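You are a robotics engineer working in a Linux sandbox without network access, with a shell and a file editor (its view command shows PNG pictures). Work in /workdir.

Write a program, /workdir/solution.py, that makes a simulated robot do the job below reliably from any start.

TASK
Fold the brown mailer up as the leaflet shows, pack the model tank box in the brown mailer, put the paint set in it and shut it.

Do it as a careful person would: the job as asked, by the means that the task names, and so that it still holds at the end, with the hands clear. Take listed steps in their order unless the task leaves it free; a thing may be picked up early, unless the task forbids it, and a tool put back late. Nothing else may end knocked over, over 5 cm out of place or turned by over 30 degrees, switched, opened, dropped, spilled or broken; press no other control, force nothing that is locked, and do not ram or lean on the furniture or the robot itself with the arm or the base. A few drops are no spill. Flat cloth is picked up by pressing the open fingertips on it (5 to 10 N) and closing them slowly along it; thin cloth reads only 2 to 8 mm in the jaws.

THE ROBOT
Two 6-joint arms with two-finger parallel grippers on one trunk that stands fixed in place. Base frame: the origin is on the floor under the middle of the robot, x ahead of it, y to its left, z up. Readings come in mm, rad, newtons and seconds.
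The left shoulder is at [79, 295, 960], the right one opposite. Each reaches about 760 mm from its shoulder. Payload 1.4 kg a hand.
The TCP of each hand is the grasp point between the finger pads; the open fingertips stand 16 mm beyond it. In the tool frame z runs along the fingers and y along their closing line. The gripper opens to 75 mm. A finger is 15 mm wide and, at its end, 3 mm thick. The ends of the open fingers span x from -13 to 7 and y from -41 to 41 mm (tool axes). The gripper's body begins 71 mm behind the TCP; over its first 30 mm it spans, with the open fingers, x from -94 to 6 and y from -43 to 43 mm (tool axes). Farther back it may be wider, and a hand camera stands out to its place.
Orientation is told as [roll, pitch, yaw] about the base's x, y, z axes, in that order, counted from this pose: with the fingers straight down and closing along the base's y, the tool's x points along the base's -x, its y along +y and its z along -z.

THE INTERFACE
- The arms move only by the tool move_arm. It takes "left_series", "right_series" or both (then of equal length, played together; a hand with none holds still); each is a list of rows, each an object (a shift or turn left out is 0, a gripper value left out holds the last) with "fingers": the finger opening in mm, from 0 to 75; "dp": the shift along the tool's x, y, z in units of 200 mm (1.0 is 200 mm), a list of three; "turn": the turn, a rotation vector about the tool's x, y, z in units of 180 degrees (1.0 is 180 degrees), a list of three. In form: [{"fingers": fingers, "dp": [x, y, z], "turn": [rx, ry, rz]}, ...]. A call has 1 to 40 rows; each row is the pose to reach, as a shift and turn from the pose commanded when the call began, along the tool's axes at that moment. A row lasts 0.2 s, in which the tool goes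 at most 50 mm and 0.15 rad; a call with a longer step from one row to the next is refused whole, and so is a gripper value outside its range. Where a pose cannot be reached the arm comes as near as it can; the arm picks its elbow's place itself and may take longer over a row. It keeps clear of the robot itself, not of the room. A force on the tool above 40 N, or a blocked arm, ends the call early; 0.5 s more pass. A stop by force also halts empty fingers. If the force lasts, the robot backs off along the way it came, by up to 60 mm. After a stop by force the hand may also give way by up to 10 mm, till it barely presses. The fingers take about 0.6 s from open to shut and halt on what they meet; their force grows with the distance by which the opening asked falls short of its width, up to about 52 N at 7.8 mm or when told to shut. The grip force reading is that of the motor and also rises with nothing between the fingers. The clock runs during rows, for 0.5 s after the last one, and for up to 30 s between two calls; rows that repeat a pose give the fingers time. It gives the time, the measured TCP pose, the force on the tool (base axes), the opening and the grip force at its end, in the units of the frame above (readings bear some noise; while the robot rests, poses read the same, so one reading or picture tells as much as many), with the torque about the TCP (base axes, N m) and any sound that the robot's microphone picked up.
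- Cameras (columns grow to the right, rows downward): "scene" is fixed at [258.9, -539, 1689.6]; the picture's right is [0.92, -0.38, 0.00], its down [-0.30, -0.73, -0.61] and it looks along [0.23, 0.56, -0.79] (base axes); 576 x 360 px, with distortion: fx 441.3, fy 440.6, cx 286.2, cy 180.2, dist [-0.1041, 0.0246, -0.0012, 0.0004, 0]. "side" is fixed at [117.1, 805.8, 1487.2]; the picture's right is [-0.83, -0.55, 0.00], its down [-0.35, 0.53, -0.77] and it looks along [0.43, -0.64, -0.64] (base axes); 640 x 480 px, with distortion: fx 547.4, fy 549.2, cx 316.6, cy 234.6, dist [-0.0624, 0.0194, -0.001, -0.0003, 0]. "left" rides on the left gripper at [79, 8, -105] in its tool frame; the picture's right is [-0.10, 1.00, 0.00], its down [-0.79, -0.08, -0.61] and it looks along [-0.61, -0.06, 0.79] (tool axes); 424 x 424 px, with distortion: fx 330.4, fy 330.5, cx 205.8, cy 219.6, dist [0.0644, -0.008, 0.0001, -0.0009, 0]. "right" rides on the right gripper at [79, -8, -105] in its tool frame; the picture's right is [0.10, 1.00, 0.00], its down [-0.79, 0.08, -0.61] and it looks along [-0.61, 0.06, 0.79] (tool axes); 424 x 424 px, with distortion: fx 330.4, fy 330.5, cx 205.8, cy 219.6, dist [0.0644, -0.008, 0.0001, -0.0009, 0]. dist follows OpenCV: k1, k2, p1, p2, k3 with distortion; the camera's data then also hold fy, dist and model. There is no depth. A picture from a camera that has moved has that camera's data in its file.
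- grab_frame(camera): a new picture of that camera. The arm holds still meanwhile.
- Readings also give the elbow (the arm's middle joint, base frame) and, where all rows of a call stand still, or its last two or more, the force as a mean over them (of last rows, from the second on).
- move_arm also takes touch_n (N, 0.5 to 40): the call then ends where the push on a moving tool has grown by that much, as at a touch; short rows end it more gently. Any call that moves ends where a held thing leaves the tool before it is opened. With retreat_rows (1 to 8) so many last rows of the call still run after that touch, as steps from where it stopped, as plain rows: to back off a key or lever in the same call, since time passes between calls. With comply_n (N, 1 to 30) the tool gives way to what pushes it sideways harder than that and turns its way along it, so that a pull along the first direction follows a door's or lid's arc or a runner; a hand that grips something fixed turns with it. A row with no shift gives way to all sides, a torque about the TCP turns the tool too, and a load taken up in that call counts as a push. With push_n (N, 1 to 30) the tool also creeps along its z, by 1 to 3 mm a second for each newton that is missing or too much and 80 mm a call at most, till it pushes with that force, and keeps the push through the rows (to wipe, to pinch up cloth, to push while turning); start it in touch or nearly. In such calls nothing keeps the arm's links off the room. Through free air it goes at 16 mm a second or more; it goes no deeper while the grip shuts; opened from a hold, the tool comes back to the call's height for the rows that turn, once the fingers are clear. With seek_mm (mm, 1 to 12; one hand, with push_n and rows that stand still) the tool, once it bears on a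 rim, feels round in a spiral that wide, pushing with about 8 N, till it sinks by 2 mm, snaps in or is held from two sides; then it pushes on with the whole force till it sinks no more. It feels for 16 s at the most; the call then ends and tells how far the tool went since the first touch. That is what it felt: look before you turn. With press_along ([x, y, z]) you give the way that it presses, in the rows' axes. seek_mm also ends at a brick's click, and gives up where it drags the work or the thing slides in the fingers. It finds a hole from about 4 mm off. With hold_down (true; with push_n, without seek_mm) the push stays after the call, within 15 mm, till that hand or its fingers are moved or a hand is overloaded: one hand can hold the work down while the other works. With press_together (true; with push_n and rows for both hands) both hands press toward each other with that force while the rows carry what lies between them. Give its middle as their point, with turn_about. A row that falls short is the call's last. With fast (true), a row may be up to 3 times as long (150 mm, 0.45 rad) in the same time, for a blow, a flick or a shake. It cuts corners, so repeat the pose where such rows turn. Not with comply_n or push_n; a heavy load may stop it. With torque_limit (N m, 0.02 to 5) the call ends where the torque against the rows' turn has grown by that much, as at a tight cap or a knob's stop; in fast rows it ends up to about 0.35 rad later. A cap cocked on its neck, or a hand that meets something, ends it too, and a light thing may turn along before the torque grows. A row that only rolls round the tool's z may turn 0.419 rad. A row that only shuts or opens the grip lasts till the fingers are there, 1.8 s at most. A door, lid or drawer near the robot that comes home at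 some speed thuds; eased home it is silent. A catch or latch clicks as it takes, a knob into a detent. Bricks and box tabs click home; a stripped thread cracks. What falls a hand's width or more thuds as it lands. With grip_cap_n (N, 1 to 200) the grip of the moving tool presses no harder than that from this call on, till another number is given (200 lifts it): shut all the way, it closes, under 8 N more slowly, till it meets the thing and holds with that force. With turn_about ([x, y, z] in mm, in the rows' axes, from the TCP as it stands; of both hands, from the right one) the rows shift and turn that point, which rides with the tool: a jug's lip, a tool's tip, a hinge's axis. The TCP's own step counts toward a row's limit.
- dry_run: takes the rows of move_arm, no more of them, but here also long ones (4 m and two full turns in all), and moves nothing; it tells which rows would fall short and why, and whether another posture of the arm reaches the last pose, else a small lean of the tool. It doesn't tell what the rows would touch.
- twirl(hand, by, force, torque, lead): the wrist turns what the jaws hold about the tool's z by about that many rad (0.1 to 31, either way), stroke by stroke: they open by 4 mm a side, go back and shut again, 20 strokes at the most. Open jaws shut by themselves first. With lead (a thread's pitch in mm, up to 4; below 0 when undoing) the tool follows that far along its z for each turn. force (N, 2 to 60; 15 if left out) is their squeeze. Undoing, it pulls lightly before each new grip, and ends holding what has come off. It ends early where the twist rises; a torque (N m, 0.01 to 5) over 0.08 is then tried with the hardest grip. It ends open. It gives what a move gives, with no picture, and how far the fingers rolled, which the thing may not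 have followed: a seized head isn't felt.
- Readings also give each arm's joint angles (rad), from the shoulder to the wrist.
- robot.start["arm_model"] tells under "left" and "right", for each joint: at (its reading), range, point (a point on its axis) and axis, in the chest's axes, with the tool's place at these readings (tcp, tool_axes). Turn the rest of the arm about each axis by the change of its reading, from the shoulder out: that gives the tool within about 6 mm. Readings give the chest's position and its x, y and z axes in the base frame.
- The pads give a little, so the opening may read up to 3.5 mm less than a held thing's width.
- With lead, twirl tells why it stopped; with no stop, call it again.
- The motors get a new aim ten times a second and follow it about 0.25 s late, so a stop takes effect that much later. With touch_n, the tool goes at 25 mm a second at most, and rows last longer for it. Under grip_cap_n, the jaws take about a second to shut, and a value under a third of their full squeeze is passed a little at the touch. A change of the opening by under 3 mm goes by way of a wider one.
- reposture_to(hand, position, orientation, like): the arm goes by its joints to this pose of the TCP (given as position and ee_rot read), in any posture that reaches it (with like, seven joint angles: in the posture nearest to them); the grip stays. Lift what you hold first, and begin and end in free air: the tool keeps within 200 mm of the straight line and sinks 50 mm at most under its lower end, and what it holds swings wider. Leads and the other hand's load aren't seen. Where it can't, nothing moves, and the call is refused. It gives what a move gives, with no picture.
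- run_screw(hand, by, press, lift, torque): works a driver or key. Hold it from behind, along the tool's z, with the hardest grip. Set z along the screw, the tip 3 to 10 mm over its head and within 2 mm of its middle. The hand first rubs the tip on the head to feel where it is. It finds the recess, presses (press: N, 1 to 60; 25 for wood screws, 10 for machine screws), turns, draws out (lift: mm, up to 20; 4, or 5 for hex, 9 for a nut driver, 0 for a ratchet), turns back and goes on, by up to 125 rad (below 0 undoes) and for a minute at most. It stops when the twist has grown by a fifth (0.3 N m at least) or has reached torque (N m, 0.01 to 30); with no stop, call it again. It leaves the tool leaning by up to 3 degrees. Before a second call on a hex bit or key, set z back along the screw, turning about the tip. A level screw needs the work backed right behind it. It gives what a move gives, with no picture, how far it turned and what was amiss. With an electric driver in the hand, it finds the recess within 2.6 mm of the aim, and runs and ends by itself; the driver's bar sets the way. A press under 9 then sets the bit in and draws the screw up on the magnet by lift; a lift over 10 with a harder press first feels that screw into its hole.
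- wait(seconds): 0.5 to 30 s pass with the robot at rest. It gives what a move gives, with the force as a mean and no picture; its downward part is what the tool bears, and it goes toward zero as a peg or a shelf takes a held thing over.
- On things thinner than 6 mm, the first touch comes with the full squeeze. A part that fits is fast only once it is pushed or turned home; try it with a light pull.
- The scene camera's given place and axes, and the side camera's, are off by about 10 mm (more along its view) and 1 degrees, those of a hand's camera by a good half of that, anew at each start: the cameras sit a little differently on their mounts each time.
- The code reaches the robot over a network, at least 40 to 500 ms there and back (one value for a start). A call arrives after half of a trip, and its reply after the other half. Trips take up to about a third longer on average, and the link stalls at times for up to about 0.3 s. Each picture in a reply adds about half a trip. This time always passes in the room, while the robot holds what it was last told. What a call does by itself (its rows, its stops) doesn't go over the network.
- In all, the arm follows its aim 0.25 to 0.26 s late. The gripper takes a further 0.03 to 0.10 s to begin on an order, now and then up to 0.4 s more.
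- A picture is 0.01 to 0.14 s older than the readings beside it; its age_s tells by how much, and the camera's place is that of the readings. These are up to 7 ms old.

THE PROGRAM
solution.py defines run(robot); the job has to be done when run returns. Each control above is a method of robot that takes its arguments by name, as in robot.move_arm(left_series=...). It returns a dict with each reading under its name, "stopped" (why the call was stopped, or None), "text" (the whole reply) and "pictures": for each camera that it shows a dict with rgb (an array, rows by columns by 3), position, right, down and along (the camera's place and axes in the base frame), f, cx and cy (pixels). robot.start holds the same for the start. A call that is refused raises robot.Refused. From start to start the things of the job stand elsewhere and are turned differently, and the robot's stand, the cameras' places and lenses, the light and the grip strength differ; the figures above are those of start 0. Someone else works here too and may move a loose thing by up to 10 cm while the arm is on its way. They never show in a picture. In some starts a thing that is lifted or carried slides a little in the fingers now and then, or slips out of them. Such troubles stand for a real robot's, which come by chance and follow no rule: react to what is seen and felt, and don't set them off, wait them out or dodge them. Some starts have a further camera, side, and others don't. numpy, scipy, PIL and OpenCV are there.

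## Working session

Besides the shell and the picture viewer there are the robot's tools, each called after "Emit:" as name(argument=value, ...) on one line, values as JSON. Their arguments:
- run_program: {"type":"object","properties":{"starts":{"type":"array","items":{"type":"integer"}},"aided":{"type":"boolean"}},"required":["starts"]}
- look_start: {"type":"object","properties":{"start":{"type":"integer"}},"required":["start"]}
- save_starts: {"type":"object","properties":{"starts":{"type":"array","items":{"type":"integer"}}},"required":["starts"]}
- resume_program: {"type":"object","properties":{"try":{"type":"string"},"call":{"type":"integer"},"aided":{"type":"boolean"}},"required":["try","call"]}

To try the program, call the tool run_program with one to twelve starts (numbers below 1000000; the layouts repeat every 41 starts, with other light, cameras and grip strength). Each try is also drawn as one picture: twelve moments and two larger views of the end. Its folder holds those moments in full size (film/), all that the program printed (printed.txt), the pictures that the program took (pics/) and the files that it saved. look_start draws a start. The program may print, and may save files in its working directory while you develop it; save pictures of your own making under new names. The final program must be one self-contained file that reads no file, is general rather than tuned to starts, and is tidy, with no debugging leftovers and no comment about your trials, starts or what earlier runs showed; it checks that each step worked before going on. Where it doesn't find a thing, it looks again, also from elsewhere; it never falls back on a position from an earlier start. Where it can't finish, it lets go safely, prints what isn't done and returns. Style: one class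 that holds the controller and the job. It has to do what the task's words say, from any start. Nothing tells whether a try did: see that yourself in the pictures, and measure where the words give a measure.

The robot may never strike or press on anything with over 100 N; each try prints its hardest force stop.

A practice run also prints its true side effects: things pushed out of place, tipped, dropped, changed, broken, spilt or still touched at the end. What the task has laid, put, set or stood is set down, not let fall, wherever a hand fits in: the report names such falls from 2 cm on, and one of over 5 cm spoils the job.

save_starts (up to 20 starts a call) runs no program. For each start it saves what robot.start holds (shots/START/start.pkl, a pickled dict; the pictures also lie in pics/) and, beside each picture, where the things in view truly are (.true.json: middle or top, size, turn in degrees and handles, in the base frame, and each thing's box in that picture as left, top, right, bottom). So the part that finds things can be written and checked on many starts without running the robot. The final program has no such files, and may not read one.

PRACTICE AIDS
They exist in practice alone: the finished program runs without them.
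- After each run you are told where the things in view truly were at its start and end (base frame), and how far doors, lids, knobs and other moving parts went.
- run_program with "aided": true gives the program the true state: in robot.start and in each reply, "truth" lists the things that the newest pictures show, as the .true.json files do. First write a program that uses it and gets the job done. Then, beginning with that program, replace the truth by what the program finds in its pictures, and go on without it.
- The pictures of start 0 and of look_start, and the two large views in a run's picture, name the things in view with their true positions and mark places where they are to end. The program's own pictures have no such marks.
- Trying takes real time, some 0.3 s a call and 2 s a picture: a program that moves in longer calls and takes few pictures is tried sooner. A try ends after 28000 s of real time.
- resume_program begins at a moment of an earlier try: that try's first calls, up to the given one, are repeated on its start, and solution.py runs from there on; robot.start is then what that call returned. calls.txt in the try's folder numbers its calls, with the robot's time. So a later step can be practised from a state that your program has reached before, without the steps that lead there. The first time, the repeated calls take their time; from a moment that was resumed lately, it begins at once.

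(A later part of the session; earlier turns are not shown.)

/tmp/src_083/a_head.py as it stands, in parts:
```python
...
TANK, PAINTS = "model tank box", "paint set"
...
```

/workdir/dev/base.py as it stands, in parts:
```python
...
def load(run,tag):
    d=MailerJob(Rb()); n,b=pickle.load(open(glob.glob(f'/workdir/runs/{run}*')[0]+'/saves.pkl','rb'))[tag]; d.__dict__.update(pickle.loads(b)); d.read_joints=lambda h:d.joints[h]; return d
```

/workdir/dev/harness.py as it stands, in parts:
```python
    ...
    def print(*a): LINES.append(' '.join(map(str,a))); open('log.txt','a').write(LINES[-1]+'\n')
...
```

```bash
cd /workdir && cat src/f_shut.py dev/harness.py /tmp/pp.py; ls runs | tail -30
```

```text
    # ------------------------------------------------------------------ the lid

    def fold_wing(self, hand):
        """One fingertip sweeps the lid's wing round from behind, the other one backs the lid, and they pinch it flat."""
        base, name, lid = self.side(hand), hand + " wing", self.fold("lid")
        start, rotation = self.fold(name), self.tilted(0, 62)

        def sweeping(degrees, force=0, lean=0, clear=0, shift=(0, 0, 0)):
            point, onward = self.outside(hand, name, np.interp(degrees, (60, 85), (116, 120)), 164,
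                                         clear + 3 * max(0, polar(degrees)[0]), {name: degrees, "lid": lid + lean})
            return self.spot(base, point + shift, rotation, 54, (-2, 27, 15.3), force * onward)

        def pinching(degrees, clear, force=0, opening=None):
            point = self.outside(hand, name, 122, 164, 0, {name: degrees})[0]
            gap = self.outside(hand, "lid", 0, 164, clear, {})[0][1] - point[1]
            return self.spot(base, point, rotation, gap if opening is None else opening, (-2, gap / 2, 15.3), -force * U)

        def backing(u, gap):
            return self.spot(base, self.outside(hand, "lid", u, 164, 2, {})[0], rotation, gap, (-2, -gap / 2, 15.3))

        self.travel(**{hand: sweeping(start, clear=14, shift=(25, 0, 15))})
        self.move(pace=12, **{hand: sweeping(start, clear=14)})
        self.settle(hand)
        self.expect("back", 90, 3)
        sweep = [(10, 0.8, 5), (25, 1.7, 10), (45, 2, 10), (65, 2.4, 7), (85, 2.7, 2)]
        self.move(pace=10, **{hand: [sweeping(start)] + [sweeping(*row) for row in sweep if row[0] > start + 5]})
        self.move(pace=8, rest=1, **{hand: [pinching(*row) for row in ((100, 13, 2.8), (114, 7, 3), (128, 2, 2.7), (143, 1, 2.2), (157, 1, 1.5))]})
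        self.move(cap=24, rest=5, **{hand: pinching(172, 1, 0, 0)})
        if self.reading[hand + "_opening"] < 1.5:
            return self.leave(hand, self.here(hand, base[:3, :3] @ (100, 15, 0)))
        self.move(pace=12, cap=200, **{hand: [backing(32, 30), backing(34, 55), backing(40, 75), backing(115, 75)]})
        self.expect(name, 92, 10)

    def hold_side(self, hand):
        """Pins the mailer to the table by the top of a side wall, near its front end."""
        base, rotation = self.side(hand), self.tilted(0, 54)
        self.travel(**{hand: self.spot(base, (91, -34, 85), rotation, 20, (7, 0, 15))})
        self.move(pace=10, **{hand: self.spot(base, (83, -34, 72), rotation, 20, (7, 0, 15))})
        self.settle(hand)
        self.land(hand, self.spot(base, (83, -34, 64), rotation, 20, (7, 0, 15), -11 * Z))

    def bend_tuck(self, hand):
        """Grips the tuck from above and bends it as far over as the wrist goes."""
        lid, start, towards = self.fold("lid"), self.fold("tuck"), -SIDE[hand] * V

        def spot(degrees, lean=0, force=0, gap=3, opening=0, radius=32):
            crease = self.crease("tuck", towards, self.supposing(lid=lid + lean))
            return self.spot(crease, self.flap(25, radius, degrees, gap / 2)[0], self.tilted(0, 45, degrees - 90), opening,
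                             far_pad(gap), force * np.array([0, -1.3, -1]))

        self.travel(**{hand: spot(start, gap=40, opening=40, radius=75)})
        self.move(pace=12, **{hand: spot(start, gap=40, opening=40)})
        self.settle(hand)
        self.grip(hand, 0, cap=200, rest=3)
        self.check_grip(hand, "the tuck")
        bends = [spot(*row) for row in ((15, -8, 1.2), (30, -18, 2.2), (50, -22, 2.7), (70, -24, 3), (85, -25, 3.3),
                                        (94, -26, 3.5), (100, -26, 3.6), (106, -26, 3.7)) if row[0] > start]
        self.move(pace=10, rest=1, **{hand: [bend for bend in bends if self.solve(hand, bend.pose)[1] > 0.12]})
        self.move(pace=10, **{hand: [spot(80, -14, 1.5), spot(58, -2)]})
        self.grip(hand, 36, rest=2)
        self.move(**{hand: spot(58, -2, gap=36, opening=36, radius=80)})
        self.expect("tuck", 56, 10)

    def shut_lid(self, hand):
        """Presses the tuck under and leads it in behind the front wall, while the other hand braces the back wall.

        An upright lid's stiff crease bears the pressing; a lid that has sprung up is taken down, and up again with its tuck folded.
        """
        base, holder, lid, tuck = self.side(hand), OTHER[hand], self.fold("lid"), min(self.fold("tuck"), 75)
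        aside, brace, stiffness = (5, 25, 3.2) if lid < 30 else (-12, 4, 0)

        def on_tuck(lid, tuck, roll=0, press=0, shut=0, clear=62, along=250, back=91, shift=(0, 0, 0)):
            folds = {"back": back, "lid": lid, "tuck": tuck}
            point = self.outside(hand, "tuck", aside, along, 0, folds)[0]
            behind, onward = self.outside(hand, "lid", aside, 200, 0, folds)
            gap = min(62, clear + max(0, (point - behind) @ onward / -(np.r_[0, polar(roll)] @ onward)))
            push = press * np.cross(U, onward) + shut * onward
            return self.spot(base, point + shift, self.tilted(0, 30, roll), gap, near_pad(gap), push)

        def on_lid(lid, roll, gap, force):
            point, onward = self.outside(hand, "lid", aside, 175, 0, {"back": 91, "lid": lid})
            return self.spot(base, point, self.tilted(0, 30, roll), gap, far_pad(gap), force * onward)

        def bracing(u, clear=0, force=0):
            return self.spot(self.side(holder), (u, 54 + clear, 50), self.tilted(0, 47, 0, -6), 26, near_pad(32), -force * V)

        if lid < 30:
            approach, leaning = (0, 30, 6), [(6, 65, 0, 1.1, 0.4), (19, 75, 0, 2, 0.4), (26, 85, 0, 2.9, 0.2)]
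            folding = [(29, 98, 0, 3.6, 0.3, 10), (31, 110, 0, 3.9, 0.9, 4), (33, 121, 4, 3.7, 1.6, 1), (37, 132, 13, 3.4, 2.2, 0),
                       (52, 132, 27, 3.2, 2.4, 0)]
        else:
            approach, leaning = (0, 0, 22), []
            folding = [(62, 46, 10, 0.7, 0.2), (72, 55, 25, 1.3, 0.3), (76, 70, 35, 2.4, 0), (72, 85, 35, 3.2, -0.7),
                       (60, 97, 28, 3.7, -1.6), (49, 110, 22, 4.2, -2.4, 10), (44, 121, 20, 4.5, -2.7, 3),
                       (44, 132, 20, 3.9, -2.2, 0), (52, 132, 27, 3.3, -1.4, 0)]
        self.travel(**{holder: bracing(135, 9)})
        first = partial(on_tuck, lid, tuck, along=254, back=self.fold("back"))
        self.travel(**{hand: first(shift=approach)})
        self.settle(hand)
        self.move(pace=8, **{hand: [first()] + [on_tuck(max(row[0], lid), *row[1:], along=254) for row in leaning if row[1] > tuck + 4]})
        self.move(pace=20, **{holder: bracing(brace, 9)})
        self.move(pace=4, **{holder: bracing(brace)})
        self.move(pace=8, cap=12, **{hand: [on_tuck(*row) for row in folding],
                                     holder: [bracing(brace, 0, 1.5 if lid < 30 else row[3]) for row in folding]})
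        for shut in (-0.6, 1.3, 3.3):
            self.move(pace=8, rest=2, **{hand: on_tuck(66, 132, 39, 3.1, shut + stiffness, 0)})
            if self.tool(hand)[2, 3] - self.here(hand).pose[2, 3] < 5:
                break
        self.move(pace=8, **{hand: [on_lid(69, 30, 39, 2.8), on_lid(73, 20, 46, 2.8), on_lid(77, 10, 54, 3)], holder: bracing(25)})
        self.move(pace=8, cap=200, rest=1, **{hand: [on_lid(82, 0, 62, 4), on_lid(91, 0, 62, 11)], holder: bracing(25, 9)})
        self.move(pace=20, **{holder: bracing(135, 9), hand: [self.here(hand), self.here(hand, 90 * Z)]})
        # Until a picture shows otherwise, the lid is taken to have sprung up.
        for name, degrees, doubt in (("front", 87, 3), ("back", 91, 2), ("lid", 52, 10), ("tuck", 42, 10)):
            self.expect(name, degrees, doubt)

    def press_lid(self, hand):
        """Presses the lid home near its front edge."""
        lid = self.fold("lid")

        def spot(lid, clear=0, force=0):
            point, onward = self.outside(hand, "lid", 10, 196, clear, {"lid": lid})
            return self.spot(self.side(hand), point, self.tilted(0, 20), 0, POINT, force * onward)

        self.travel(**{hand: spot(lid, 20)})
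        self.move(pace=8, **{hand: [spot(lid), spot((lid + 92) / 2, 0, 4), spot(93, 0, 6)]})
        self.move(rest=2, **{hand: spot(93, 0, 14)})
        self.lift_off(hand, 50)

import pickle,base64,zlib,time,traceback,sys
np.set_printoptions(precision=1,suppress=True,linewidth=220)
TN={'front':'front wall','back':'back wall','lid':'lid','tuck':'tuck flap'}
for _h in HANDS: TN.update({f'{_h} {a}':f'{_h} {b}' for a,b in(('front ear','front ear'),('back ear','back ear'),('outer','outer wall'),('top','wall top'),('inner','inner wall'),('wing','lid wing'))})
def short(n): return ''.join(w[0] for w in n.split()) if ' ' in n else n
READ=[]; SKIP=[]; WATCH={}; LINES=[]
import builtins
if not MOCK:
    def print(*a): LINES.append(' '.join(map(str,a))); open('log.txt','a').write(LINES[-1]+'\n')
class Spy:
    def __init__(s,robot,n=0): s.r=robot; s.n=n; s.start=robot.start; s.Refused=robot.Refused; s.truth=robot.start.get('truth',[])
    def __getattr__(s,k):
        def f(**kw):
            r=getattr(s.r,k)(**kw); s.n+=1; k=='reposture_to' and print('  reposture',s.n); s.truth=r.get('truth',s.truth); READ.append((s.n,k,{a:b for a,b in r.items() if a not in('pictures','truth')}))
            for l in r['text'].split('\n'):
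                if k!='grab_frame' and k!='dry_run' and (not l.startswith(('left_','right_','chest','clock','head','stopped: no','stopped: None')) and 'joints allow' not in l and 'stops so far' not in l and l.strip()): print('  TXT',s.n,l[:200])
            return r
        return f
class Dev(MailerJob):
    log=[]; saves={}; bias=(2,2.5); last={}; cheat=True
    def T(s): return {t['name'].replace('brown mailer ',''):t for t in s.robot.truth}
    def now(s):
        T=s.T(); m=T.get('brown mailer'); v={short(n):T[t]['now'] for n,t in TN.items() if t in T}
        if m: v.update(x=m['centre'][0],y=m['centre'][1],yaw=m['yaw'],tilt=m['tilt'])
        return v
    def st(s,tag='',cam=None,full=False):
        if MOCK: return
        for c in ([cam] if isinstance(cam,str) else cam or []): s.snap(c)
        v=s.now(); ch={k:x for k,x in v.items() if abs(x-(0 if full else s.last.get(k,0)))>1.4}; s.last.update(ch)
        print(f"[{s.robot.n} t{s.reading['clock']:.0f}]",tag,' '.join(f"{k}={x:.0f}" for k,x in ch.items()))
    def tipstr(s,h):
        B=inverse(s.side(h)); p=carry(B@s.tool(h),TIP); w=carry(B@s.here(h).pose,TIP); f=lambda x:','.join(f'{y:.0f}' for y in x)
        return f"{h[0]}({f(p)}) m({f(p-w)}) F({f(B[:3,:3]@s.reading[h+'_contact_force'])}) g{s.reading[h+'_opening']:.1f}/{s.reading[h+'_grip_force']:.0f}"
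    def caller(s):
        return [f for f in traceback.extract_stack()[:-2] if f.name not in('move','land','leave','lift_off','grip','<listcomp>','spot')][-1]
    def move(s,pace=30.0,rest=0,cap=None,**paths):
        c=s.caller(); w=WATCH.get(c.name)
        if MOCK or not w or traceback.extract_stack()[-2].name in('leave','land'): return MailerJob.move(s,pace,rest,cap,**paths)
        paths={h:[p] if isinstance(p,Spot) else p for h,p in paths.items()}; N=max(map(len,paths.values())); step,cam=w
        for k in range(0,N,step):
            MailerJob.move(s,pace,rest if k+step>=N else 0,cap,**{h:p[k:k+step] or p[-1:] for h,p in paths.items()})
            s.st(f"{c.name[:9]}:{c.lineno}.{min(N,k+step)} "+' '.join(s.tipstr(h) for h in paths),cam or next(iter(paths)))
    def truth_pose(s):
        m=s.T().get('brown mailer'); return m and frame(turn(Z,m['yaw']),m['centre'])
    def fit(s,shot,reaches,courses=(),start=None):
        q=MailerJob.fit(s,shot,reaches,courses,start); T=s.T(); P=s.truth_pose(); names=[n for c in courses for n in c]; st=[f.name for f in traceback.extract_stack()[:-1] if f.name not in('run','attempt','check','fit_or_keep','look','bring')]
        o=f"[{s.robot.n} t{s.reading['clock']:.0f}] {st[-1][:10]} {shot['camera'][0]} q{q*100:.0f}"
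        if P is not None:
            e=s.box()[:2,3]-P[:2,3]-s.bias; a=np.degrees(rotvec(s.box()[:3,:3]@P[:3,:3].T))[2]; t=T['brown mailer']['tilt']
            o+=f" e({e[0]:.0f},{e[1]:.0f},{a:.0f})"*int(np.linalg.norm(e)>4 or abs(a)>2)+f" tilt{t}"*int(t>0)
        for p in s.panels[1:]:
            n=p.name; t=T.get(TN[n],{}).get('now')
            if n in names or t is not None and abs(t-s.fold(n))>6 and not n.endswith(('top','inner')): o+=f" {short(n)}={s.fold(n):.0f}"+(f"/{t:.0f}" if t is not None and abs(t-s.fold(n))>2.5 else '')
        if st[-1]!='calibrate' or q<.5: print(o)
        return q
    def mark_room(s,edge):
        MailerJob.mark_room(s,edge); P=s.truth_pose()
        if P is not None: s.bias=s.box()[:2,3]-P[:2,3]
        print('edge',edge,'box',s.box()[:2,3],np.degrees(s.state[POSE][2]).round(),'bias',np.array(s.bias))
    def search(s,shots,within=None):
        P=MailerJob.search(s,shots,within); within or print('  search',P[:2,3]); return P
    def thing_str(s,name,P,r):
        t=s.T().get(name)
        return f"{name[:5]} r{r:.1f}"+(f" at {P[:2,3].round()}" if P is not None else '')+(f" e{(carry(P,SIZE[name]*Z/2)-t['centre']-np.r_[s.bias,0]).round()} {(np.degrees(np.arctan2(P[1,0],P[0,0]))-t['yaw']+90)%180-90:.0f} tilt{t['tilt']}" if t and P is not None else '')
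    def see_thing(s,shot,name,height=0.):
        P,r=MailerJob.see_thing(s,shot,name,height); c=traceback.extract_stack()[-2].name
        if c!='<genexpr>': print(f'[{s.robot.n}]',c,shot['camera'][0],s.thing_str(name,P,r))
        return P,r
    def fit_block(s,shot,name,start,free):
        P,r=MailerJob.fit_block(s,shot,name,start,free)
        if 5 in free: d=inverse(start)@P; print(f'[{s.robot.n}] in hand',d[:3,3],np.degrees(rotvec(d[:3,:3]))[1].round(),s.thing_str(name,P,r))
        return P,r
    def pull_thing(s,hand,name,target): print('  pull',name[:5],target[:2].round()); MailerJob.pull_thing(s,hand,name,target)
    def land(s,h,g):
        r=MailerJob.land(s,h,g); c=s.caller().name
        if c in('pull_thing','hold_side') and not MOCK: print(f'  land {c} rise{r:.0f}',s.tipstr(h),np.degrees(s.joints[h][[2,3,5]]).round())
        return r
    def let_go(s):
        e=sys.exc_info()[1]
        if e: print('  in',' '.join(f'{f.name}:{f.lineno}' for f in traceback.extract_tb(e.__traceback__)[1:] if f.name not in('move','play','play_rows','send')),*[s.tipstr(h) for h in HANDS]); MOCK or s.st('  truth',HANDS,True)
        MailerJob.let_go(s)
    def attempt(s,title,*a):
        if title in SKIP: return True
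        s.save(title); return MailerJob.attempt(s,title,*a)
    def snap(s,camera):
        shot=MailerJob.snap(s,camera); r=s.reading
        s.log.append(dict(n=s.robot.n,camera=camera,shot={k:v for k,v in shot.items() if k in('camera','pose','rgb','focal','centre','dist','joints','opening')},things=dict(s.things),room=(s.edge,s.lane),truth=s.robot.truth,state=s.state.copy(),spread=s.spread.copy(),opening=dict(s.opening),joints=dict(s.joints),read={h:s.read_joints(h) for h in HANDS},bias=s.bias,where=[f.name for f in traceback.extract_stack()[-7:-1]]))
        return shot
    def prepare(s,c,p): sh=MailerJob.prepare(s,c,p); sh['rgb']=p['rgb']; return sh
    def need(s,ok):
        if not ok: raise Trouble('need')
    def resync(s):
        if MOCK: return
        for h in HANDS:
            P=s.aim[h]
            if P[2,3]>785 and not s.wrench[h].any() and s.opening[h]>30:
                s.reading=s.robot.reposture_to(hand=h,position=P[:3,3].tolist(),orientation=Rotation.from_matrix(P[:3,:3]@DOWN).as_euler('xyz').tolist(),like=s.reading[h+'_joint angles'])
    def save(s,tag):
        s.saves[tag]=(s.robot.n,pickle.dumps({k:v for k,v in s.__dict__.items() if k not in('robot','reading','panels','marks','index','log')})); print('==',tag,s.robot.n)
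def run(robot):
    d=Dev(Spy(robot)); t=time.time()
    if STATE: d.__dict__.update(pickle.loads(zlib.decompress(base64.b64decode(STATE)))); d.robot.n=CALL; d.resync()
    try: script(d)
    finally:
        if not MOCK: d.st('end',None,True); pickle.dump(d.saves,open('saves.pkl','wb')); pickle.dump(READ,open('read.pkl','wb')); pickle.dump((d.log,robot.start.get('arm_model')),open('log.pkl','wb')); builtins.print(LINES[-2][:150],'troubles',sum(l.startswith('Could') for l in LINES))
import sys; sys.path.insert(0,'/workdir/dev'); from base import *
for run in sorted(glob.glob('/workdir/runs/083_*')):
    try: R=pickle.load(open(run+'/read.pkl','rb')); L,am=pickle.load(open(run+'/log.pkl','rb'))
    except Exception as e: continue
    M=[(n,r) for n,k,r in R if 'left_opening' in r and k!='grab_frame']
    held=[i for i,(n,r) in enumerate(M) if 49<r['left_opening']<56 and r['left_grip_force']>12 and n>230]
    if not held: continue
    a,b=held[0],held[-1]; rot=lambda r:Rotation.from_euler('xyz',r['left_ee_rot']).as_matrix()@DOWN
    pit=lambda r:np.degrees(np.arccos(-rot(r)[2,2]))
    r0,r1=M[a][1],M[b][1]
    tr=[l for l in L if l['n']>M[a][0]]; T=lambda l,n:next((t for t in l['truth'] if t['name']==n),None)
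    m=[T(l,'brown mailer') for l in tr[:3]]; t=[T(l,TANK) for l in tr[:4]]
    f=lambda t:'-' if t is None else f"({t['centre'][0]:.0f},{t['centre'][1]:.0f},{t['centre'][2]:.0f},{t['yaw']:.0f})"
    print(run[-12:],'*' if run[-12:] in('083_start227','083_start232','072_start142') else ' ',f"pitch {pit(r0):.0f}/{pit(r1):.0f} dz{r1['left_position'][2]-r0['left_position'][2]:.0f} Fz{r1['left_contact_force'][2]:.0f} g{r1['left_grip_force']:.0f} T{M[b][1]['clock']-M[a][1]['clock']:.0f} low{M[b][1]['clock']-M[b-1][1]['clock']:.1f} j7 {np.degrees(r0['left_joint angles'][6]):.0f}/{np.degrees(r1['left_joint angles'][6]):.0f}",'M',f(m[1]),f(m[2]),'T',f(t[1]),f(t[2]),f(t[3]))
076_start124
077_start138
078_start164
078_start169
078_start177
078_start178
078_start182
078_start185
078_start187
078_start190
078_start193
078_start200
078_start202
078_start203
079_start169
080_start169
081_start169
082_start169
083_start205
083_start211
083_start216
083_start222
083_start225
083_start227
083_start229
083_start230
083_start232
083_start233
083_start234
083_start235
```

```bash
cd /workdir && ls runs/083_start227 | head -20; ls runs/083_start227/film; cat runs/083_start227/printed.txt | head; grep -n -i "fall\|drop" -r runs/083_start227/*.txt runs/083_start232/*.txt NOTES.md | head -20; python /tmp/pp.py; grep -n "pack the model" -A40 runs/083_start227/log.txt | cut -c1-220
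```

```text
calls.txt
film
film.png
log.pkl
log.txt
pics
printed.txt
read.pkl
saves.pkl
solution.py
00_0s.png
01_36s.png
02_74s.png
03_110s.png
04_155s.png
05_218s.png
06_303s.png
07_419s.png
08_582s.png
09_684s.png
10_801s.png
11_934s.png
The mailer is folded, packed and shut. troubles 0
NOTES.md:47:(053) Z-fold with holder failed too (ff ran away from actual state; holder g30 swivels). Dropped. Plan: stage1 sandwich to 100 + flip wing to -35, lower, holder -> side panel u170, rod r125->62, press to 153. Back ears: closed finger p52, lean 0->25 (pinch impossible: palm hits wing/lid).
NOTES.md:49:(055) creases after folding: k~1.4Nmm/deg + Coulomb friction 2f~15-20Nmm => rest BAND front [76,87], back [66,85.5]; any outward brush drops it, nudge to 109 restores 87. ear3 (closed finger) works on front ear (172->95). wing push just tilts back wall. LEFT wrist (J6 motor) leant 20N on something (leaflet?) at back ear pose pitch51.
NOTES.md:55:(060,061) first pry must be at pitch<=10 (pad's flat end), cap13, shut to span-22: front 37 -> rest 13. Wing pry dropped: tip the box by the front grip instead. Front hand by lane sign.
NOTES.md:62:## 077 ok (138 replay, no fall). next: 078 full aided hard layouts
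083_start205   pitch 19/22 dz5 Fz5 g18 T19 low2.8 j7 56/-9 M (384,-36,751,-55) (384,-36,751,-55) T (382,-36,843,126) (382,-35,763,125) (382,-35,763,125)
083_start211   pitch 20/20 dz5 Fz7 g18 T18 low2.7 j7 -76/-5 M (385,-19,751,-53) (385,-19,751,-53) T (383,-20,843,-52) (382,-18,763,-53) (382,-18,763,-53)
083_start216   pitch 20/25 dz7 Fz8 g19 T18 low2.6 j7 -98/-8 M (403,87,751,-41) (406,89,751,-42) T (404,90,843,-41) (404,94,763,-42) (404,94,763,-42)
083_start222   pitch 18/18 dz4 Fz6 g18 T16 low2.6 j7 -19/-10 M (386,-29,751,-53) (384,-30,751,-52) T (382,-30,839,128) (382,-27,763,128) (382,-27,763,128)
083_start225   pitch 19/19 dz4 Fz5 g18 T16 low2.6 j7 55/-10 M (384,36,751,-48) (386,37,751,-49) T (385,40,843,132) (385,42,763,131) (385,42,763,131)
083_start227 * pitch 19/19 dz3 Fz6 g19 T18 low2.8 j7 8/-10 M (380,-35,751,-54) (382,-34,751,-55) T (377,-37,843,-55) (382,-31,763,-55) (382,-31,763,-55)
083_start229   pitch 22/23 dz3 Fz8 g18 T16 low2.7 j7 3/-8 M (387,2,751,-52) (388,4,751,-52) T (385,2,842,128) (389,5,763,127) (389,5,763,127)
083_start232 * pitch 24/26 dz8 Fz6 g20 T18 low2.7 j7 -46/-7 M (398,-90,751,-59) (400,-89,751,-59) T (399,-88,844,-59) (400,-85,763,-59) (400,-85,763,-59)
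083_start233   pitch 21/22 dz2 Fz6 g20 T20 low2.9 j7 49/-10 M (396,102,751,-39) (397,106,751,-40) T (397,106,841,142) (398,109,763,141) (398,109,763,141)
083_start234   pitch 21/21 dz4 Fz6 g18 T17 low2.8 j7 28/-9 M (423,42,751,-44) (427,42,751,-44) T (427,41,843,-44) (426,48,763,-45) (426,48,763,-45)
083_start235   pitch 21/21 dz5 Fz6 g19 T18 low2.6 j7 79/-10 M (392,30,751,-48) (392,30,751,-48) T (391,33,843,132) (390,34,763,132) (390,34,763,132)
43:== pack the model tank box 288
44-[306 t610] pack l q67 e(2,-4,-1)
45-[308] find_thing l model r0.4 at [456. 368.] e[1. 2. 0.] -1 tilt0
46-[318] in hand [ 2.1 -0.  -1.3] -0.0 model r0.3 at [454. 367.] e[ 2.  3. -2.] 0 tilt0
47-  reposture 320
48-[321] in hand [0.5 0.  0.9] 0.0 model r0.7 at [380. -37.] e[2. 0. 0.] 0 tilt1
49-[329 t650] pack l q64 e(1,-4,0)
50-== pack the paint set 331
51-[348 t684] pack r q71
52-[350] find_thing r paint r0.4 at [ 648. -218.] e[-2. -1.  0.] -0 tilt0
53-[361] in hand [ 2.6  0.  -7. ] 7.0 paint r1.2 at [ 646. -217.] e[ 3.  1. -6.] -0 tilt1
54-[363] in hand [ 1.7  0.  -5.8] 7.0 paint r1.2 at [389. -40.] e[ 1.  2. -3.] 1 tilt5
55-[371 t726] pack r q73
56-== fold the left wing 373
57-[388 t751] close_wing l q65 e(1,-4,-0)
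58-[390 t754] close_wing l q70 lid=0 lw=2
59-[400 t775] close_wing l q60 e(-1,-5,-1) lid=0 lw=93
60-[405 t783] close_wing l q56 e(-1,-5,-1)
61-== fold the right wing 405
62-[419 t806] close_wing r q59
63-[421 t809] close_wing r q59 lid=3 rw=3
64-[431 t829] close_wing r q55 e(-0,5,-0) lid=-1 lw=99/93 rw=88
65-[436 t837] close_wing r q64
66-== shut the lid 436
67-[439 t843] shut l q50 rw=85/92
68-  land hold_side rise0 l(80,-33,68) m(2,1,-2) F(-0,2,9) g19.9/0 [118.  19. -70.]
69-[447 t856] shut r q67 e(3,6,0) lid=-1 tuck=1
70-[456 t875] shut r q69 e(2,4,-0) lid=-2 tuck=45/50
71-[463 t890] shut_lid:1542.4 r(0,2,141) m(-0,6,2) F(-1,1,3) g62.0/1 front=90 back=91 lid=28 tuck=85 lfe=89 lbe=90 lo=90 lt=94 li=85 lw=93 rt=86 rw=92 x=377 y=-36 yaw=-100
72-[465 t893] shut_lid:1543.1 l(21,77,51) m(-2,-2,-2) F(1,-5,1) g26.0/0 
73-[467 t894] shut_lid:1544.1 l(22,76,55) m(-2,5,1) F(-1,7,-1) g26.1/0 
74-[469 t898] shut_lid:1545.5 r(4,-15,92) m(3,-2,-3) F(-2,2,3) g32.7/3 l(23,69,53) m(-0,-2,-0) F(0,5,-1) g26.1/0 lid=57 tuck=133 ri=94 yaw=-98
75-[471 t900] shut_lid:1548.1 r(5,-18,75) m(4,-0,-3) F(0,-1,5) g34.6/3 lid=69
76-[473 t903] shut_lid:1551.3 r(1,-36,71) m(1,1,-3) F(1,-1,3) g53.7/0 l(23,68,53) m(-0,-2,-1) F(-0,2,-1) g26.0/0 lid=80 tuck=99 rfe=89 x=373
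77-[475 t905] shut_lid:1552.2 r(4,-41,63) m(4,2,-1) F(-0,-1,15) g62.0/0 l(24,78,53) m(1,-1,-0) F(-0,-4,0) g26.0/0 lid=91 tuck=88 x=371
78-[477 t908] shut_lid:1553.2 l(134,80,52) m(1,1,-1) F(-0,-0,-1) g26.0/0 r(0,-45,153) m(-0,-2,-1) F(3,-2,-2) g61.6/0 
79-[479 t911] shut r q88 lid=89 tuck=87
80-[485 t922] shut r q84 e(-0,-5,-0) lid=83/91 tuck=94/88
81-The mailer is folded, packed and shut.
82-[491 t934] end lid=91 lfe=89 lo=90 lt=94 li=85 lw=92 rfe=89 rbe=90 ro=90 rt=86 ri=94 rw=92 x=371 y=-36 yaw=-98
```

```bash
cd /workdir && cat > /tmp/pp2.py <<'E'
import sys; sys.path.insert(0,'/workdir/dev'); from base import *
BAD=('072_start138','072_start142','078_start169','083_start227','083_start232')
for run in sorted(glob.glob('/workdir/runs/083_*')+glob.glob('/workdir/runs/078_*')+glob.glob('/workdir/runs/072_*')):
    try: R=pickle.load(open(run+'/read.pkl','rb'))
    except Exception as e: continue
    M=[(n,r) for n,k,r in R if 'left_opening' in r and k!='grab_frame']
    held=[i for i,(n,r) in enumerate(M) if 49<r['left_opening']<56 and r['left_grip_force']>12 and n>230]
    if not held: continue
    a,b=held[0],held[-1]
    z0=M[a][1]['left_position'][2]
    print(run[-12:],'*' if run[-12:] in BAD else ' ',' '.join(f"{r['left_position'][2]-z0:.0f}/{r['left_opening']:.1f}/{r['left_grip_force']:.0f}/{r['clock']-M[i-1][1]['clock']:.1f}" for i,(n,r) in list(enumerate(M))[a:b+3]))
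E
python /tmp/pp2.py
```

```text
072_start124   0/52.9/20/1.6 48/52.9/19/6.9 38/52.9/18/1.0 37/52.9/19/0.8 36/52.9/18/0.8 -34/52.9/19/2.6 -37/62.8/0/1.4 44/62.8/0/2.2
072_start125   0/53.2/20/1.8 38/52.7/19/1.8 87/52.7/20/8.6 78/52.7/19/1.6 74/52.7/19/1.1 81/52.7/19/1.0 7/52.7/19/2.9 1/62.3/0/2.1 82/62.5/0/2.4
072_start126   0/53.0/18/2.8 39/53.0/18/1.7 81/53.0/18/8.0 72/53.0/18/1.6 74/53.0/18/1.1 72/53.0/18/0.9 5/53.0/18/2.7 6/62.8/0/1.9 77/63.3/0/2.5
072_start127   0/52.9/19/1.7 38/52.8/19/1.6 86/52.8/19/8.2 75/52.8/19/1.0 80/52.8/19/0.8 81/52.8/20/0.8 6/52.8/19/2.6 7/63.1/0/1.9 83/63.1/0/2.2
072_start130   0/53.1/17/3.1 42/53.1/17/1.6 82/53.1/17/6.5 71/53.1/18/1.6 74/53.1/17/1.1 75/53.1/17/0.8 2/53.1/17/2.8 2/62.9/0/1.5 80/62.8/0/2.3
072_start131   0/52.9/17/3.1 45/52.9/18/1.7 88/52.9/17/9.8 82/52.9/17/1.6 10/52.9/18/2.7 10/63.2/0/1.9 89/63.2/0/2.3
072_start132   0/53.3/18/1.8 37/52.6/20/1.9 81/52.6/20/7.1 68/52.6/20/1.6 68/52.6/20/1.0 70/52.6/20/1.0 1/52.6/20/2.9 2/63.3/0/2.0 75/63.3/0/2.4
072_start133   0/52.9/19/1.7 39/53.0/18/1.7 84/53.0/18/7.5 71/53.0/18/1.2 74/53.0/18/1.0 74/53.0/18/0.9 4/53.0/18/2.7 0/63.2/0/1.4 77/63.2/0/2.3
072_start135   0/53.1/19/1.9 39/53.1/19/1.8 85/53.1/18/9.0 75/53.1/19/1.4 74/53.1/18/1.0 76/53.1/18/0.9 4/53.1/19/2.8 5/62.9/0/2.0 80/62.9/0/2.4
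072_start138 * 0/52.8/18/3.1 40/52.8/17/2.1 156/52.8/18/9.7 81/52.8/17/1.5 72/52.8/17/1.0 70/52.8/17/0.8 77/52.8/17/0.8 6/52.8/18/3.1 7/62.8/0/2.3 77/62.9/0/2.2
072_start139   0/53.1/20/2.6 42/53.1/20/1.6 83/52.6/20/6.3 75/52.6/20/1.1 78/52.6/20/0.8 77/52.6/20/0.8 6/52.6/20/2.7 2/62.9/0/1.4 82/62.8/0/2.3
072_start142 * 0/52.7/20/2.8 42/52.7/20/1.9 82/52.7/20/6.6 82/52.7/20/1.9 86/52.7/20/1.2 90/52.7/20/1.1 15/52.7/20/2.8 8/62.8/0/1.7 90/62.8/0/2.6
078_start164   0/53.0/18/1.6 37/52.9/18/1.6 86/52.9/18/7.9 76/52.9/18/0.9 76/52.9/18/0.8 76/52.9/19/0.7 4/52.9/18/2.6 5/63.2/0/2.1 80/63.2/0/2.2
078_start169 * 0/53.0/18/3.2 42/53.0/18/1.6 115/53.0/18/9.4 85/53.0/18/1.0 78/53.0/17/1.1 74/53.0/17/0.8 73/53.0/18/0.9 8/53.0/17/2.6 8/62.6/0/1.4 79/63.1/0/2.3
078_start177   0/53.0/19/1.6 36/52.9/19/1.6 85/52.9/19/5.1 75/52.9/20/1.0 76/52.9/19/0.9 80/52.9/20/0.8 6/52.9/19/2.6 1/63.0/0/1.3 80/63.0/0/2.2
078_start178   0/53.0/18/3.0 38/53.0/18/1.8 74/52.8/20/6.6 69/52.8/20/1.4 74/52.8/20/1.0 74/52.8/20/0.9 3/52.8/20/2.8 -3/63.0/0/1.5 78/63.0/0/2.4
078_start182   0/52.7/17/3.0 40/52.7/17/1.6 88/52.7/17/8.1 77/52.7/17/1.0 4/52.7/18/2.6 5/63.1/0/2.2 82/63.1/0/2.2
078_start185   0/53.3/18/1.6 37/53.3/17/1.8 83/53.3/18/7.8 72/53.3/17/1.2 76/53.3/17/0.8 2/53.0/17/3.4 1/62.6/0/1.5 81/63.0/0/2.2
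078_start187   0/53.0/19/2.9 41/53.0/19/1.7 84/53.0/19/5.9 71/53.0/19/1.3 74/53.0/19/1.1 76/53.0/19/0.8 6/53.0/18/2.8 6/62.7/0/1.4 77/62.9/0/2.3
078_start190   0/53.2/19/1.6 41/52.7/19/1.6 89/52.7/19/7.4 74/52.7/19/1.1 76/52.7/19/0.8 81/52.7/19/0.8 5/52.7/19/2.6 3/65.8/0/1.8 82/62.8/0/2.2
078_start200   0/52.9/19/3.0 41/52.9/18/1.9 86/52.9/18/8.2 72/52.9/19/1.6 69/52.9/19/1.1 67/52.9/19/1.2 5/52.9/18/2.9 4/63.6/1/2.3 74/63.5/0/2.5
078_start202   0/52.9/19/2.8 45/52.9/20/1.6 87/52.7/19/8.1 84/52.7/18/1.1 84/52.7/19/0.8 85/52.7/18/0.8 12/52.7/19/2.6 5/62.6/0/1.5 89/62.6/0/2.2
078_start203   0/54.0/14/1.9 39/52.7/18/1.8 78/52.7/17/8.9 70/52.7/17/1.7 70/52.7/18/1.1 71/52.7/18/1.0 2/52.7/18/3.3 0/62.9/0/1.6 76/62.9/0/2.5
083_start205   0/52.8/18/1.8 41/53.3/18/1.8 125/53.3/17/10.1 85/53.3/18/1.3 77/53.3/18/1.5 76/53.3/17/1.0 76/53.3/18/0.9 5/53.3/18/2.8 5/63.1/0/2.0 81/63.1/0/2.3
083_start211   0/52.9/18/2.9 43/52.9/18/1.7 128/52.9/18/9.8 85/52.9/18/1.3 74/52.9/18/1.2 73/52.9/17/0.8 75/52.9/18/0.9 5/52.9/18/2.7 3/62.5/0/1.4 79/62.8/0/2.3
083_start216   0/53.0/18/1.6 41/52.7/19/1.6 184/52.7/18/9.6 88/52.7/18/1.8 78/52.7/18/1.0 78/52.7/19/0.9 80/52.7/18/0.8 7/52.7/19/2.6 6/62.7/0/1.6 86/62.7/0/2.2
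083_start222   0/53.2/17/3.0 40/53.2/17/1.8 80/53.2/18/9.1 69/53.2/18/1.0 75/53.2/17/0.7 77/53.2/18/0.8 4/52.8/18/2.6 4/63.0/0/1.4 78/63.0/0/2.1
083_start225   0/53.4/18/1.6 40/52.5/18/1.6 83/52.5/18/9.1 73/52.5/18/1.0 75/52.5/18/0.8 77/52.5/18/0.7 4/52.5/18/2.6 4/62.9/0/1.8 81/62.9/0/2.2
083_start227 * 0/52.9/19/1.7 39/52.9/19/1.8 85/52.9/19/8.8 84/52.9/19/0.9 72/52.9/19/1.4 72/52.9/19/1.0 74/52.9/19/0.9 3/52.9/19/2.8 4/63.0/0/2.0 78/63.0/0/2.3
083_start229   0/53.3/18/2.8 36/53.3/19/1.7 82/53.3/18/8.8 70/53.3/18/1.1 73/53.3/18/0.8 73/53.3/18/0.9 3/53.3/18/2.7 4/62.9/0/1.8 77/62.9/0/2.3
083_start232 * 0/52.8/19/2.8 39/52.8/19/1.7 89/52.8/19/9.8 89/52.8/20/0.9 79/52.8/20/1.2 78/52.8/20/0.9 77/52.8/19/0.9 8/52.8/20/2.7 4/66.8/0/1.8 83/63.0/0/2.3
083_start233   0/53.2/20/1.8 41/53.1/19/1.9 99/53.1/19/10.7 80/53.1/20/1.3 72/53.1/20/1.5 73/53.1/20/1.0 77/53.1/20/1.0 2/53.1/20/2.9 3/63.1/0/2.1 80/63.1/0/2.4
083_start234   0/52.8/18/4.3 42/52.8/18/1.8 84/52.8/18/9.2 77/52.8/17/1.2 74/52.8/18/0.9 73/52.8/18/1.1 4/52.8/18/2.8 5/63.1/0/2.3 81/63.1/0/2.3
083_start235   0/53.0/19/1.6 42/52.7/18/1.6 169/52.7/19/9.5 86/52.7/18/1.6 76/52.7/19/1.0 76/52.7/18/0.8 77/52.7/19/0.7 5/52.7/19/2.6 4/62.8/0/1.7 83/62.9/0/2.2
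```

```bash
cd /workdir && cat > /tmp/pp3.py <<'E'
import sys; sys.path.insert(0,'/workdir/dev'); from base import *
BAD=('072_start138','072_start142','078_start169','083_start227','083_start232')
for run in sorted(glob.glob('/workdir/runs/083_*')+glob.glob('/workdir/runs/078_*')+glob.glob('/workdir/runs/072_*')+glob.glob('/workdir/runs/077_*')+glob.glob('/workdir/runs/079_*')+glob.glob('/workdir/runs/080_*')):
    try: R=pickle.load(open(run+'/read.pkl','rb'))
    except Exception as e: continue
    M=[(n,k,r) for n,k,r in R if 'left_opening' in r and k!='grab_frame']
    held=[i for i,(n,k,r) in enumerate(M) if 49<r['left_opening']<56 and r['left_grip_force']>12 and (n>230 or run[-12:-9] in('077','079','080'))]
    if not held: continue
    a,b=held[0],held[-1]
    z0=M[a][2]['left_position'][2]
    hp=[i for i,(n,k,r) in enumerate(M) if 39<r['right_opening']<46 and r['right_grip_force']>12 and i>b]
    print(run[-12:],'*' if run[-12:] in BAD else ' ',' '.join(f"{k[0]}{r['left_position'][2]-z0:.0f}{'!' if r['stopped'] else ''}" for n,k,r in M[a:b+3]),' | ',' '.join(f"{M[i][1][0]}{M[i][2]['right_position'][2]-750:.0f}" for i in hp))
E
python /tmp/pp3.py
```

```text
072_start124   m0 m48 m38 m37 m36 m-34 m-37 m44  |  m16 m55 m100 m86 m90 m89 m41
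072_start125   m0 m38 m87 m78 m74 m81 m7 m1 m82  |  m22 m52 m104 m91 m94 m97 m42
072_start126   m0 m39 m81 m72 m74 m72 m5 m6 m77  |  m27 m62 m109 m97 m99 m105 m49
072_start127   m0 m38 m86 m75 m80 m81 m6 m7 m83  |  m19 m57 m99 m89 m90 m90 m40
072_start130   m0 m42 m82 m71 m74 m75 m2 m2 m80  |  m19 m50 m101 r98 m91 m100 m98 m44
072_start131   m0 m45 m88 m82 m10 m10 m89  |  m19 m56 m99 r99 m101 m105 m53
072_start132   m0 m37 m81 m68 m68 m70 m1 m2 m75  |  m28 m61 m110 m97 m106 m54
072_start133   m0 m39 m84 m71 m74 m74 m4 m0 m77  |  m59 m109 m98 m99 m102 m47
072_start135   m0 m39 m85 m75 m74 m76 m4 m5 m80  |  m55 m99 m86 m88 m90 m45
072_start138 * m0 m40 m156 m81 m72 m70 m77 m6 m7 m77  |  m52 m99 r99 m88 m92 m95 m40
072_start139   m0 m42 m83 m75 m78 m77 m6 m2 m82  |  m60 m112 m100 m102 m105 m52
072_start142 * m0 m42 m82 m82 m86 m90 m15 m8 m90  |  m62 m113 m97 m98 m101 m51
078_start164   m0 m37 m86 m76 m76 m76 m4 m5 m80  |  
078_start169 * m0 m42 m115 m85 m78 m74 m73 m8 m8 m79  |  m22 m65 m108 m92 m93 m97 m47
078_start177   m0 m36 m85 m75 m76 m80 m6 m1 m80  |  m16 m51 m96 m87 m93 m91 m41
078_start178   m0 m38 m74 m69 m74 m74 m3 m-3 m78  |  m21 m59 m103 m93 m92 m93 m44
078_start182   m0 m40 m88 m77 m4 m5 m82  |  m27 m63 m107 m96 m98 m100 m50
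078_start185   m0 m37 m83 m72 m76 m2 m1 m81  |  m18 m59 m97 m91 m92 m95 m42
078_start187   m0 m41 m84 m71 m74 m76 m6 m6 m77  |  m20 m53 m101 m91 m92 m42
078_start190   m0 m41 m89 m74 m76 m81 m5 m3 m82  |  m20 m60 m102 m95 m90 m95 m45
078_start200   m0 m41 m86 m72 m69 m67 m5 m4 m74  |  m20 m56 m94 m80 m84 m40
078_start202   m0 m45 m87 m84 m84 m85 m12 m5 m89  |  m27 m60 m117 m98 m102 m54
078_start203   m0 m39 m78 m70 m70 m71 m2 m0 m76  |  m26 m60 m113 m101 m102 m106 m52
079_start169   m0 m41 m115 m88 m77 m74 m72 m8 m8 m78  |  
080_start169   m0 m43 m87 m71 m73 m76 m7 m7 m78  |  m21 m60 m109 m95 m96 m96 m49
083_start205   m0 m41 m125 m85 m77 m76 m76 m5 m5 m81  |  m17 m49 m96 m83 m87 m88 m38
083_start211   m0 m43 m128 m85 m74 m73 m75 m5 m3 m79  |  m14 m51 m95 m84 m86 m87 m36
083_start216   m0 m41 m184 m88 m78 m78 m80 m7 m6 m86  |  m21 m62 m104 m90 m91 m99 m48
083_start222   m0 m40 m80 m69 m75 m77 m4 m4 m78  |  m30 m63 m112 m100 m103 m102 m54
083_start225   m0 m40 m83 m73 m75 m77 m4 m4 m81  |  m22 m55 m108 m108 m94 m87 m100 m46
083_start227 * m0 m39 m85 r84 m72 m72 m74 m3 m4 m78  |  m19 m53 m101 m88 m91 m95 m41
083_start229   m0 m36 m82 m70 m73 m73 m3 m4 m77  |  m14 m50 m96 m84 m86 m87 m36
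083_start232 * m0 m39 m89 m89 m79 m78 m77 m8 m4 m83  |  m23 m60 m100 m91 m94 m93 m45
083_start233   m0 m41 m99 m80 m72 m73 m77 m2 m3 m80  |  m40 m74 m124 m114 m131 m120 m71
083_start234   m0 m42 m84 m77 m74 m73 m4 m5 m81  |  m27 m63 m112 m112 m103 m104 m52
083_start235   m0 m42 m169 m86 m76 m76 m77 m5 m4 m83  |  m21 m59 m126 m102 m92 m97 m44
```

```bash
cd /workdir && cat > /tmp/pp4.py <<'E'
import sys; sys.path.insert(0,'/workdir/dev'); from base import *
BAD=('072_start138','072_start142','078_start169','083_start227','083_start232')
for run in sorted(glob.glob('/workdir/runs/083_*')+glob.glob('/workdir/runs/078_*')+glob.glob('/workdir/runs/072_*')):
    try: L,am=pickle.load(open(run+'/log.pkl','rb'))
    except Exception as e: continue
    out=[];last=None
    for l in L:
        t=next((t for t in l['truth'] if t['name']==TANK),None)
        if t is None: continue
        c=np.array(t['centre'])
        if last is None or np.linalg.norm(c-last)>6:
            out.append(f"{l['n']}({c[0]:.0f},{c[1]:.0f},{c[2]-750:.0f},{t['yaw']:.0f})"); last=c
        if len(out)>1 and c[2]>830: break
    print(run[-12:],'*' if run[-12:] in BAD else ' ',' '.join(out))
E
python /tmp/pp4.py
```

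```text
072_start124   2(449,315,10,-140) 32(410,419,10,-126) 300(406,419,49,-125) 302(370,40,96,132)
072_start125   2(424,237,10,-168) 31(471,193,10,-166) 51(366,295,10,-153) 331(362,292,48,-153) 333(375,-89,94,121)
072_start126   2(423,310,10,-158) 32(362,307,10,-158) 329(356,308,49,-158) 331(389,-75,89,122)
072_start127   2(373,231,10,65) 32(362,333,10,75) 314(359,333,49,75) 316(386,-46,92,-56)
072_start130   2(403,473,10,-8) 304(404,476,52,-8) 306(375,114,93,-45)
072_start131   2(409,294,10,-100) 31(322,381,10,-83) 327(323,381,55,-83) 329(382,0,90,129)
072_start132   2(555,393,10,-166) 302(553,395,47,-166) 304(416,91,92,132)
072_start133   2(384,339,10,44) 32(314,360,10,50) 308(313,360,50,50) 310(375,-21,94,-53)
072_start135   2(434,338,10,78) 31(367,367,10,85) 318(366,367,49,84) 320(382,-10,93,-53)
072_start138 * 2(354,335,10,98) 32(332,337,10,99) 300(333,337,50,99) 303(385,-41,88,-56)
072_start139   2(291,315,10,15) 32(329,452,10,31) 338(326,453,52,31) 340(393,77,89,-42)
072_start142 * 2(452,211,10,92) 32(327,286,10,102) 307(326,286,52,103) 309(404,-101,87,122)
078_start164   2(397,373,10,-110) 292(438,421,10,-108) 337(438,420,47,-107) 339(380,-38,94,124)
078_start169 * 2(468,260,10,-98) 32(356,280,10,-96) 299(352,281,52,-95) 302(401,-97,90,122)
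078_start177   2(521,225,10,-25) 325(517,226,46,-25) 327(412,-92,92,-55)
078_start178   2(633,314,10,-71) 298(569,347,10,-67) 306(565,346,48,-67) 308(427,18,85,-45)
078_start182   2(381,296,10,-120) 32(362,351,10,-111) 334(361,349,50,-112) 336(394,-28,96,125)
078_start185   2(483,345,10,-40) 355(483,348,49,-40) 357(388,38,92,-48)
078_start187   2(512,138,10,85) 286(454,189,10,89) 292(453,189,50,89) 294(381,-119,90,119)
078_start190   2(270,345,10,-109) 311(270,345,51,-109) 313(394,18,96,130)
078_start193   2(522,400,10,42)
078_start200   2(446,348,10,60) 315(445,349,51,59) 317(382,-92,94,-57)
078_start202   2(373,271,10,12) 28(424,211,10,14) 49(305,398,10,46) 375(304,400,55,47) 377(376,13,88,-50)
078_start203   2(392,362,10,78) 32(415,451,10,83) 339(414,450,51,83) 341(396,70,87,-43)
083_start205   2(397,373,10,-110) 331(396,373,51,-110) 334(382,-36,93,126)
083_start211   2(369,354,10,-59) 28(311,365,10,-61) 298(313,366,53,-61) 301(383,-20,93,-52)
083_start216   2(483,381,10,-79) 32(373,464,10,-65) 312(371,462,50,-65) 315(404,90,93,-41)
083_start222   2(398,228,10,156) 31(365,352,10,174) 312(362,352,51,174) 314(382,-30,89,128)
083_start225   2(427,425,10,-105) 286(423,424,50,-105) 288(385,40,93,132)
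083_start227 * 2(453,366,10,20) 318(451,364,49,19) 321(377,-37,93,-55)
083_start229   2(519,394,10,-165) 328(514,394,46,-165) 330(385,2,92,128)
083_start230   2(378,413,10,142) 31(336,469,10,149)
083_start232 * 2(442,224,10,-57) 32(343,292,10,-47) 324(342,294,49,-47) 327(399,-88,94,-59)
083_start233   2(403,352,10,-113) 32(328,478,10,-95) 459(327,478,51,-94) 462(397,106,91,142)
083_start234   2(522,400,10,42) 333(520,400,51,42) 335(427,41,93,-44)
083_start235   2(376,435,10,-77) 308(378,435,52,-77) 311(391,33,93,132)
```

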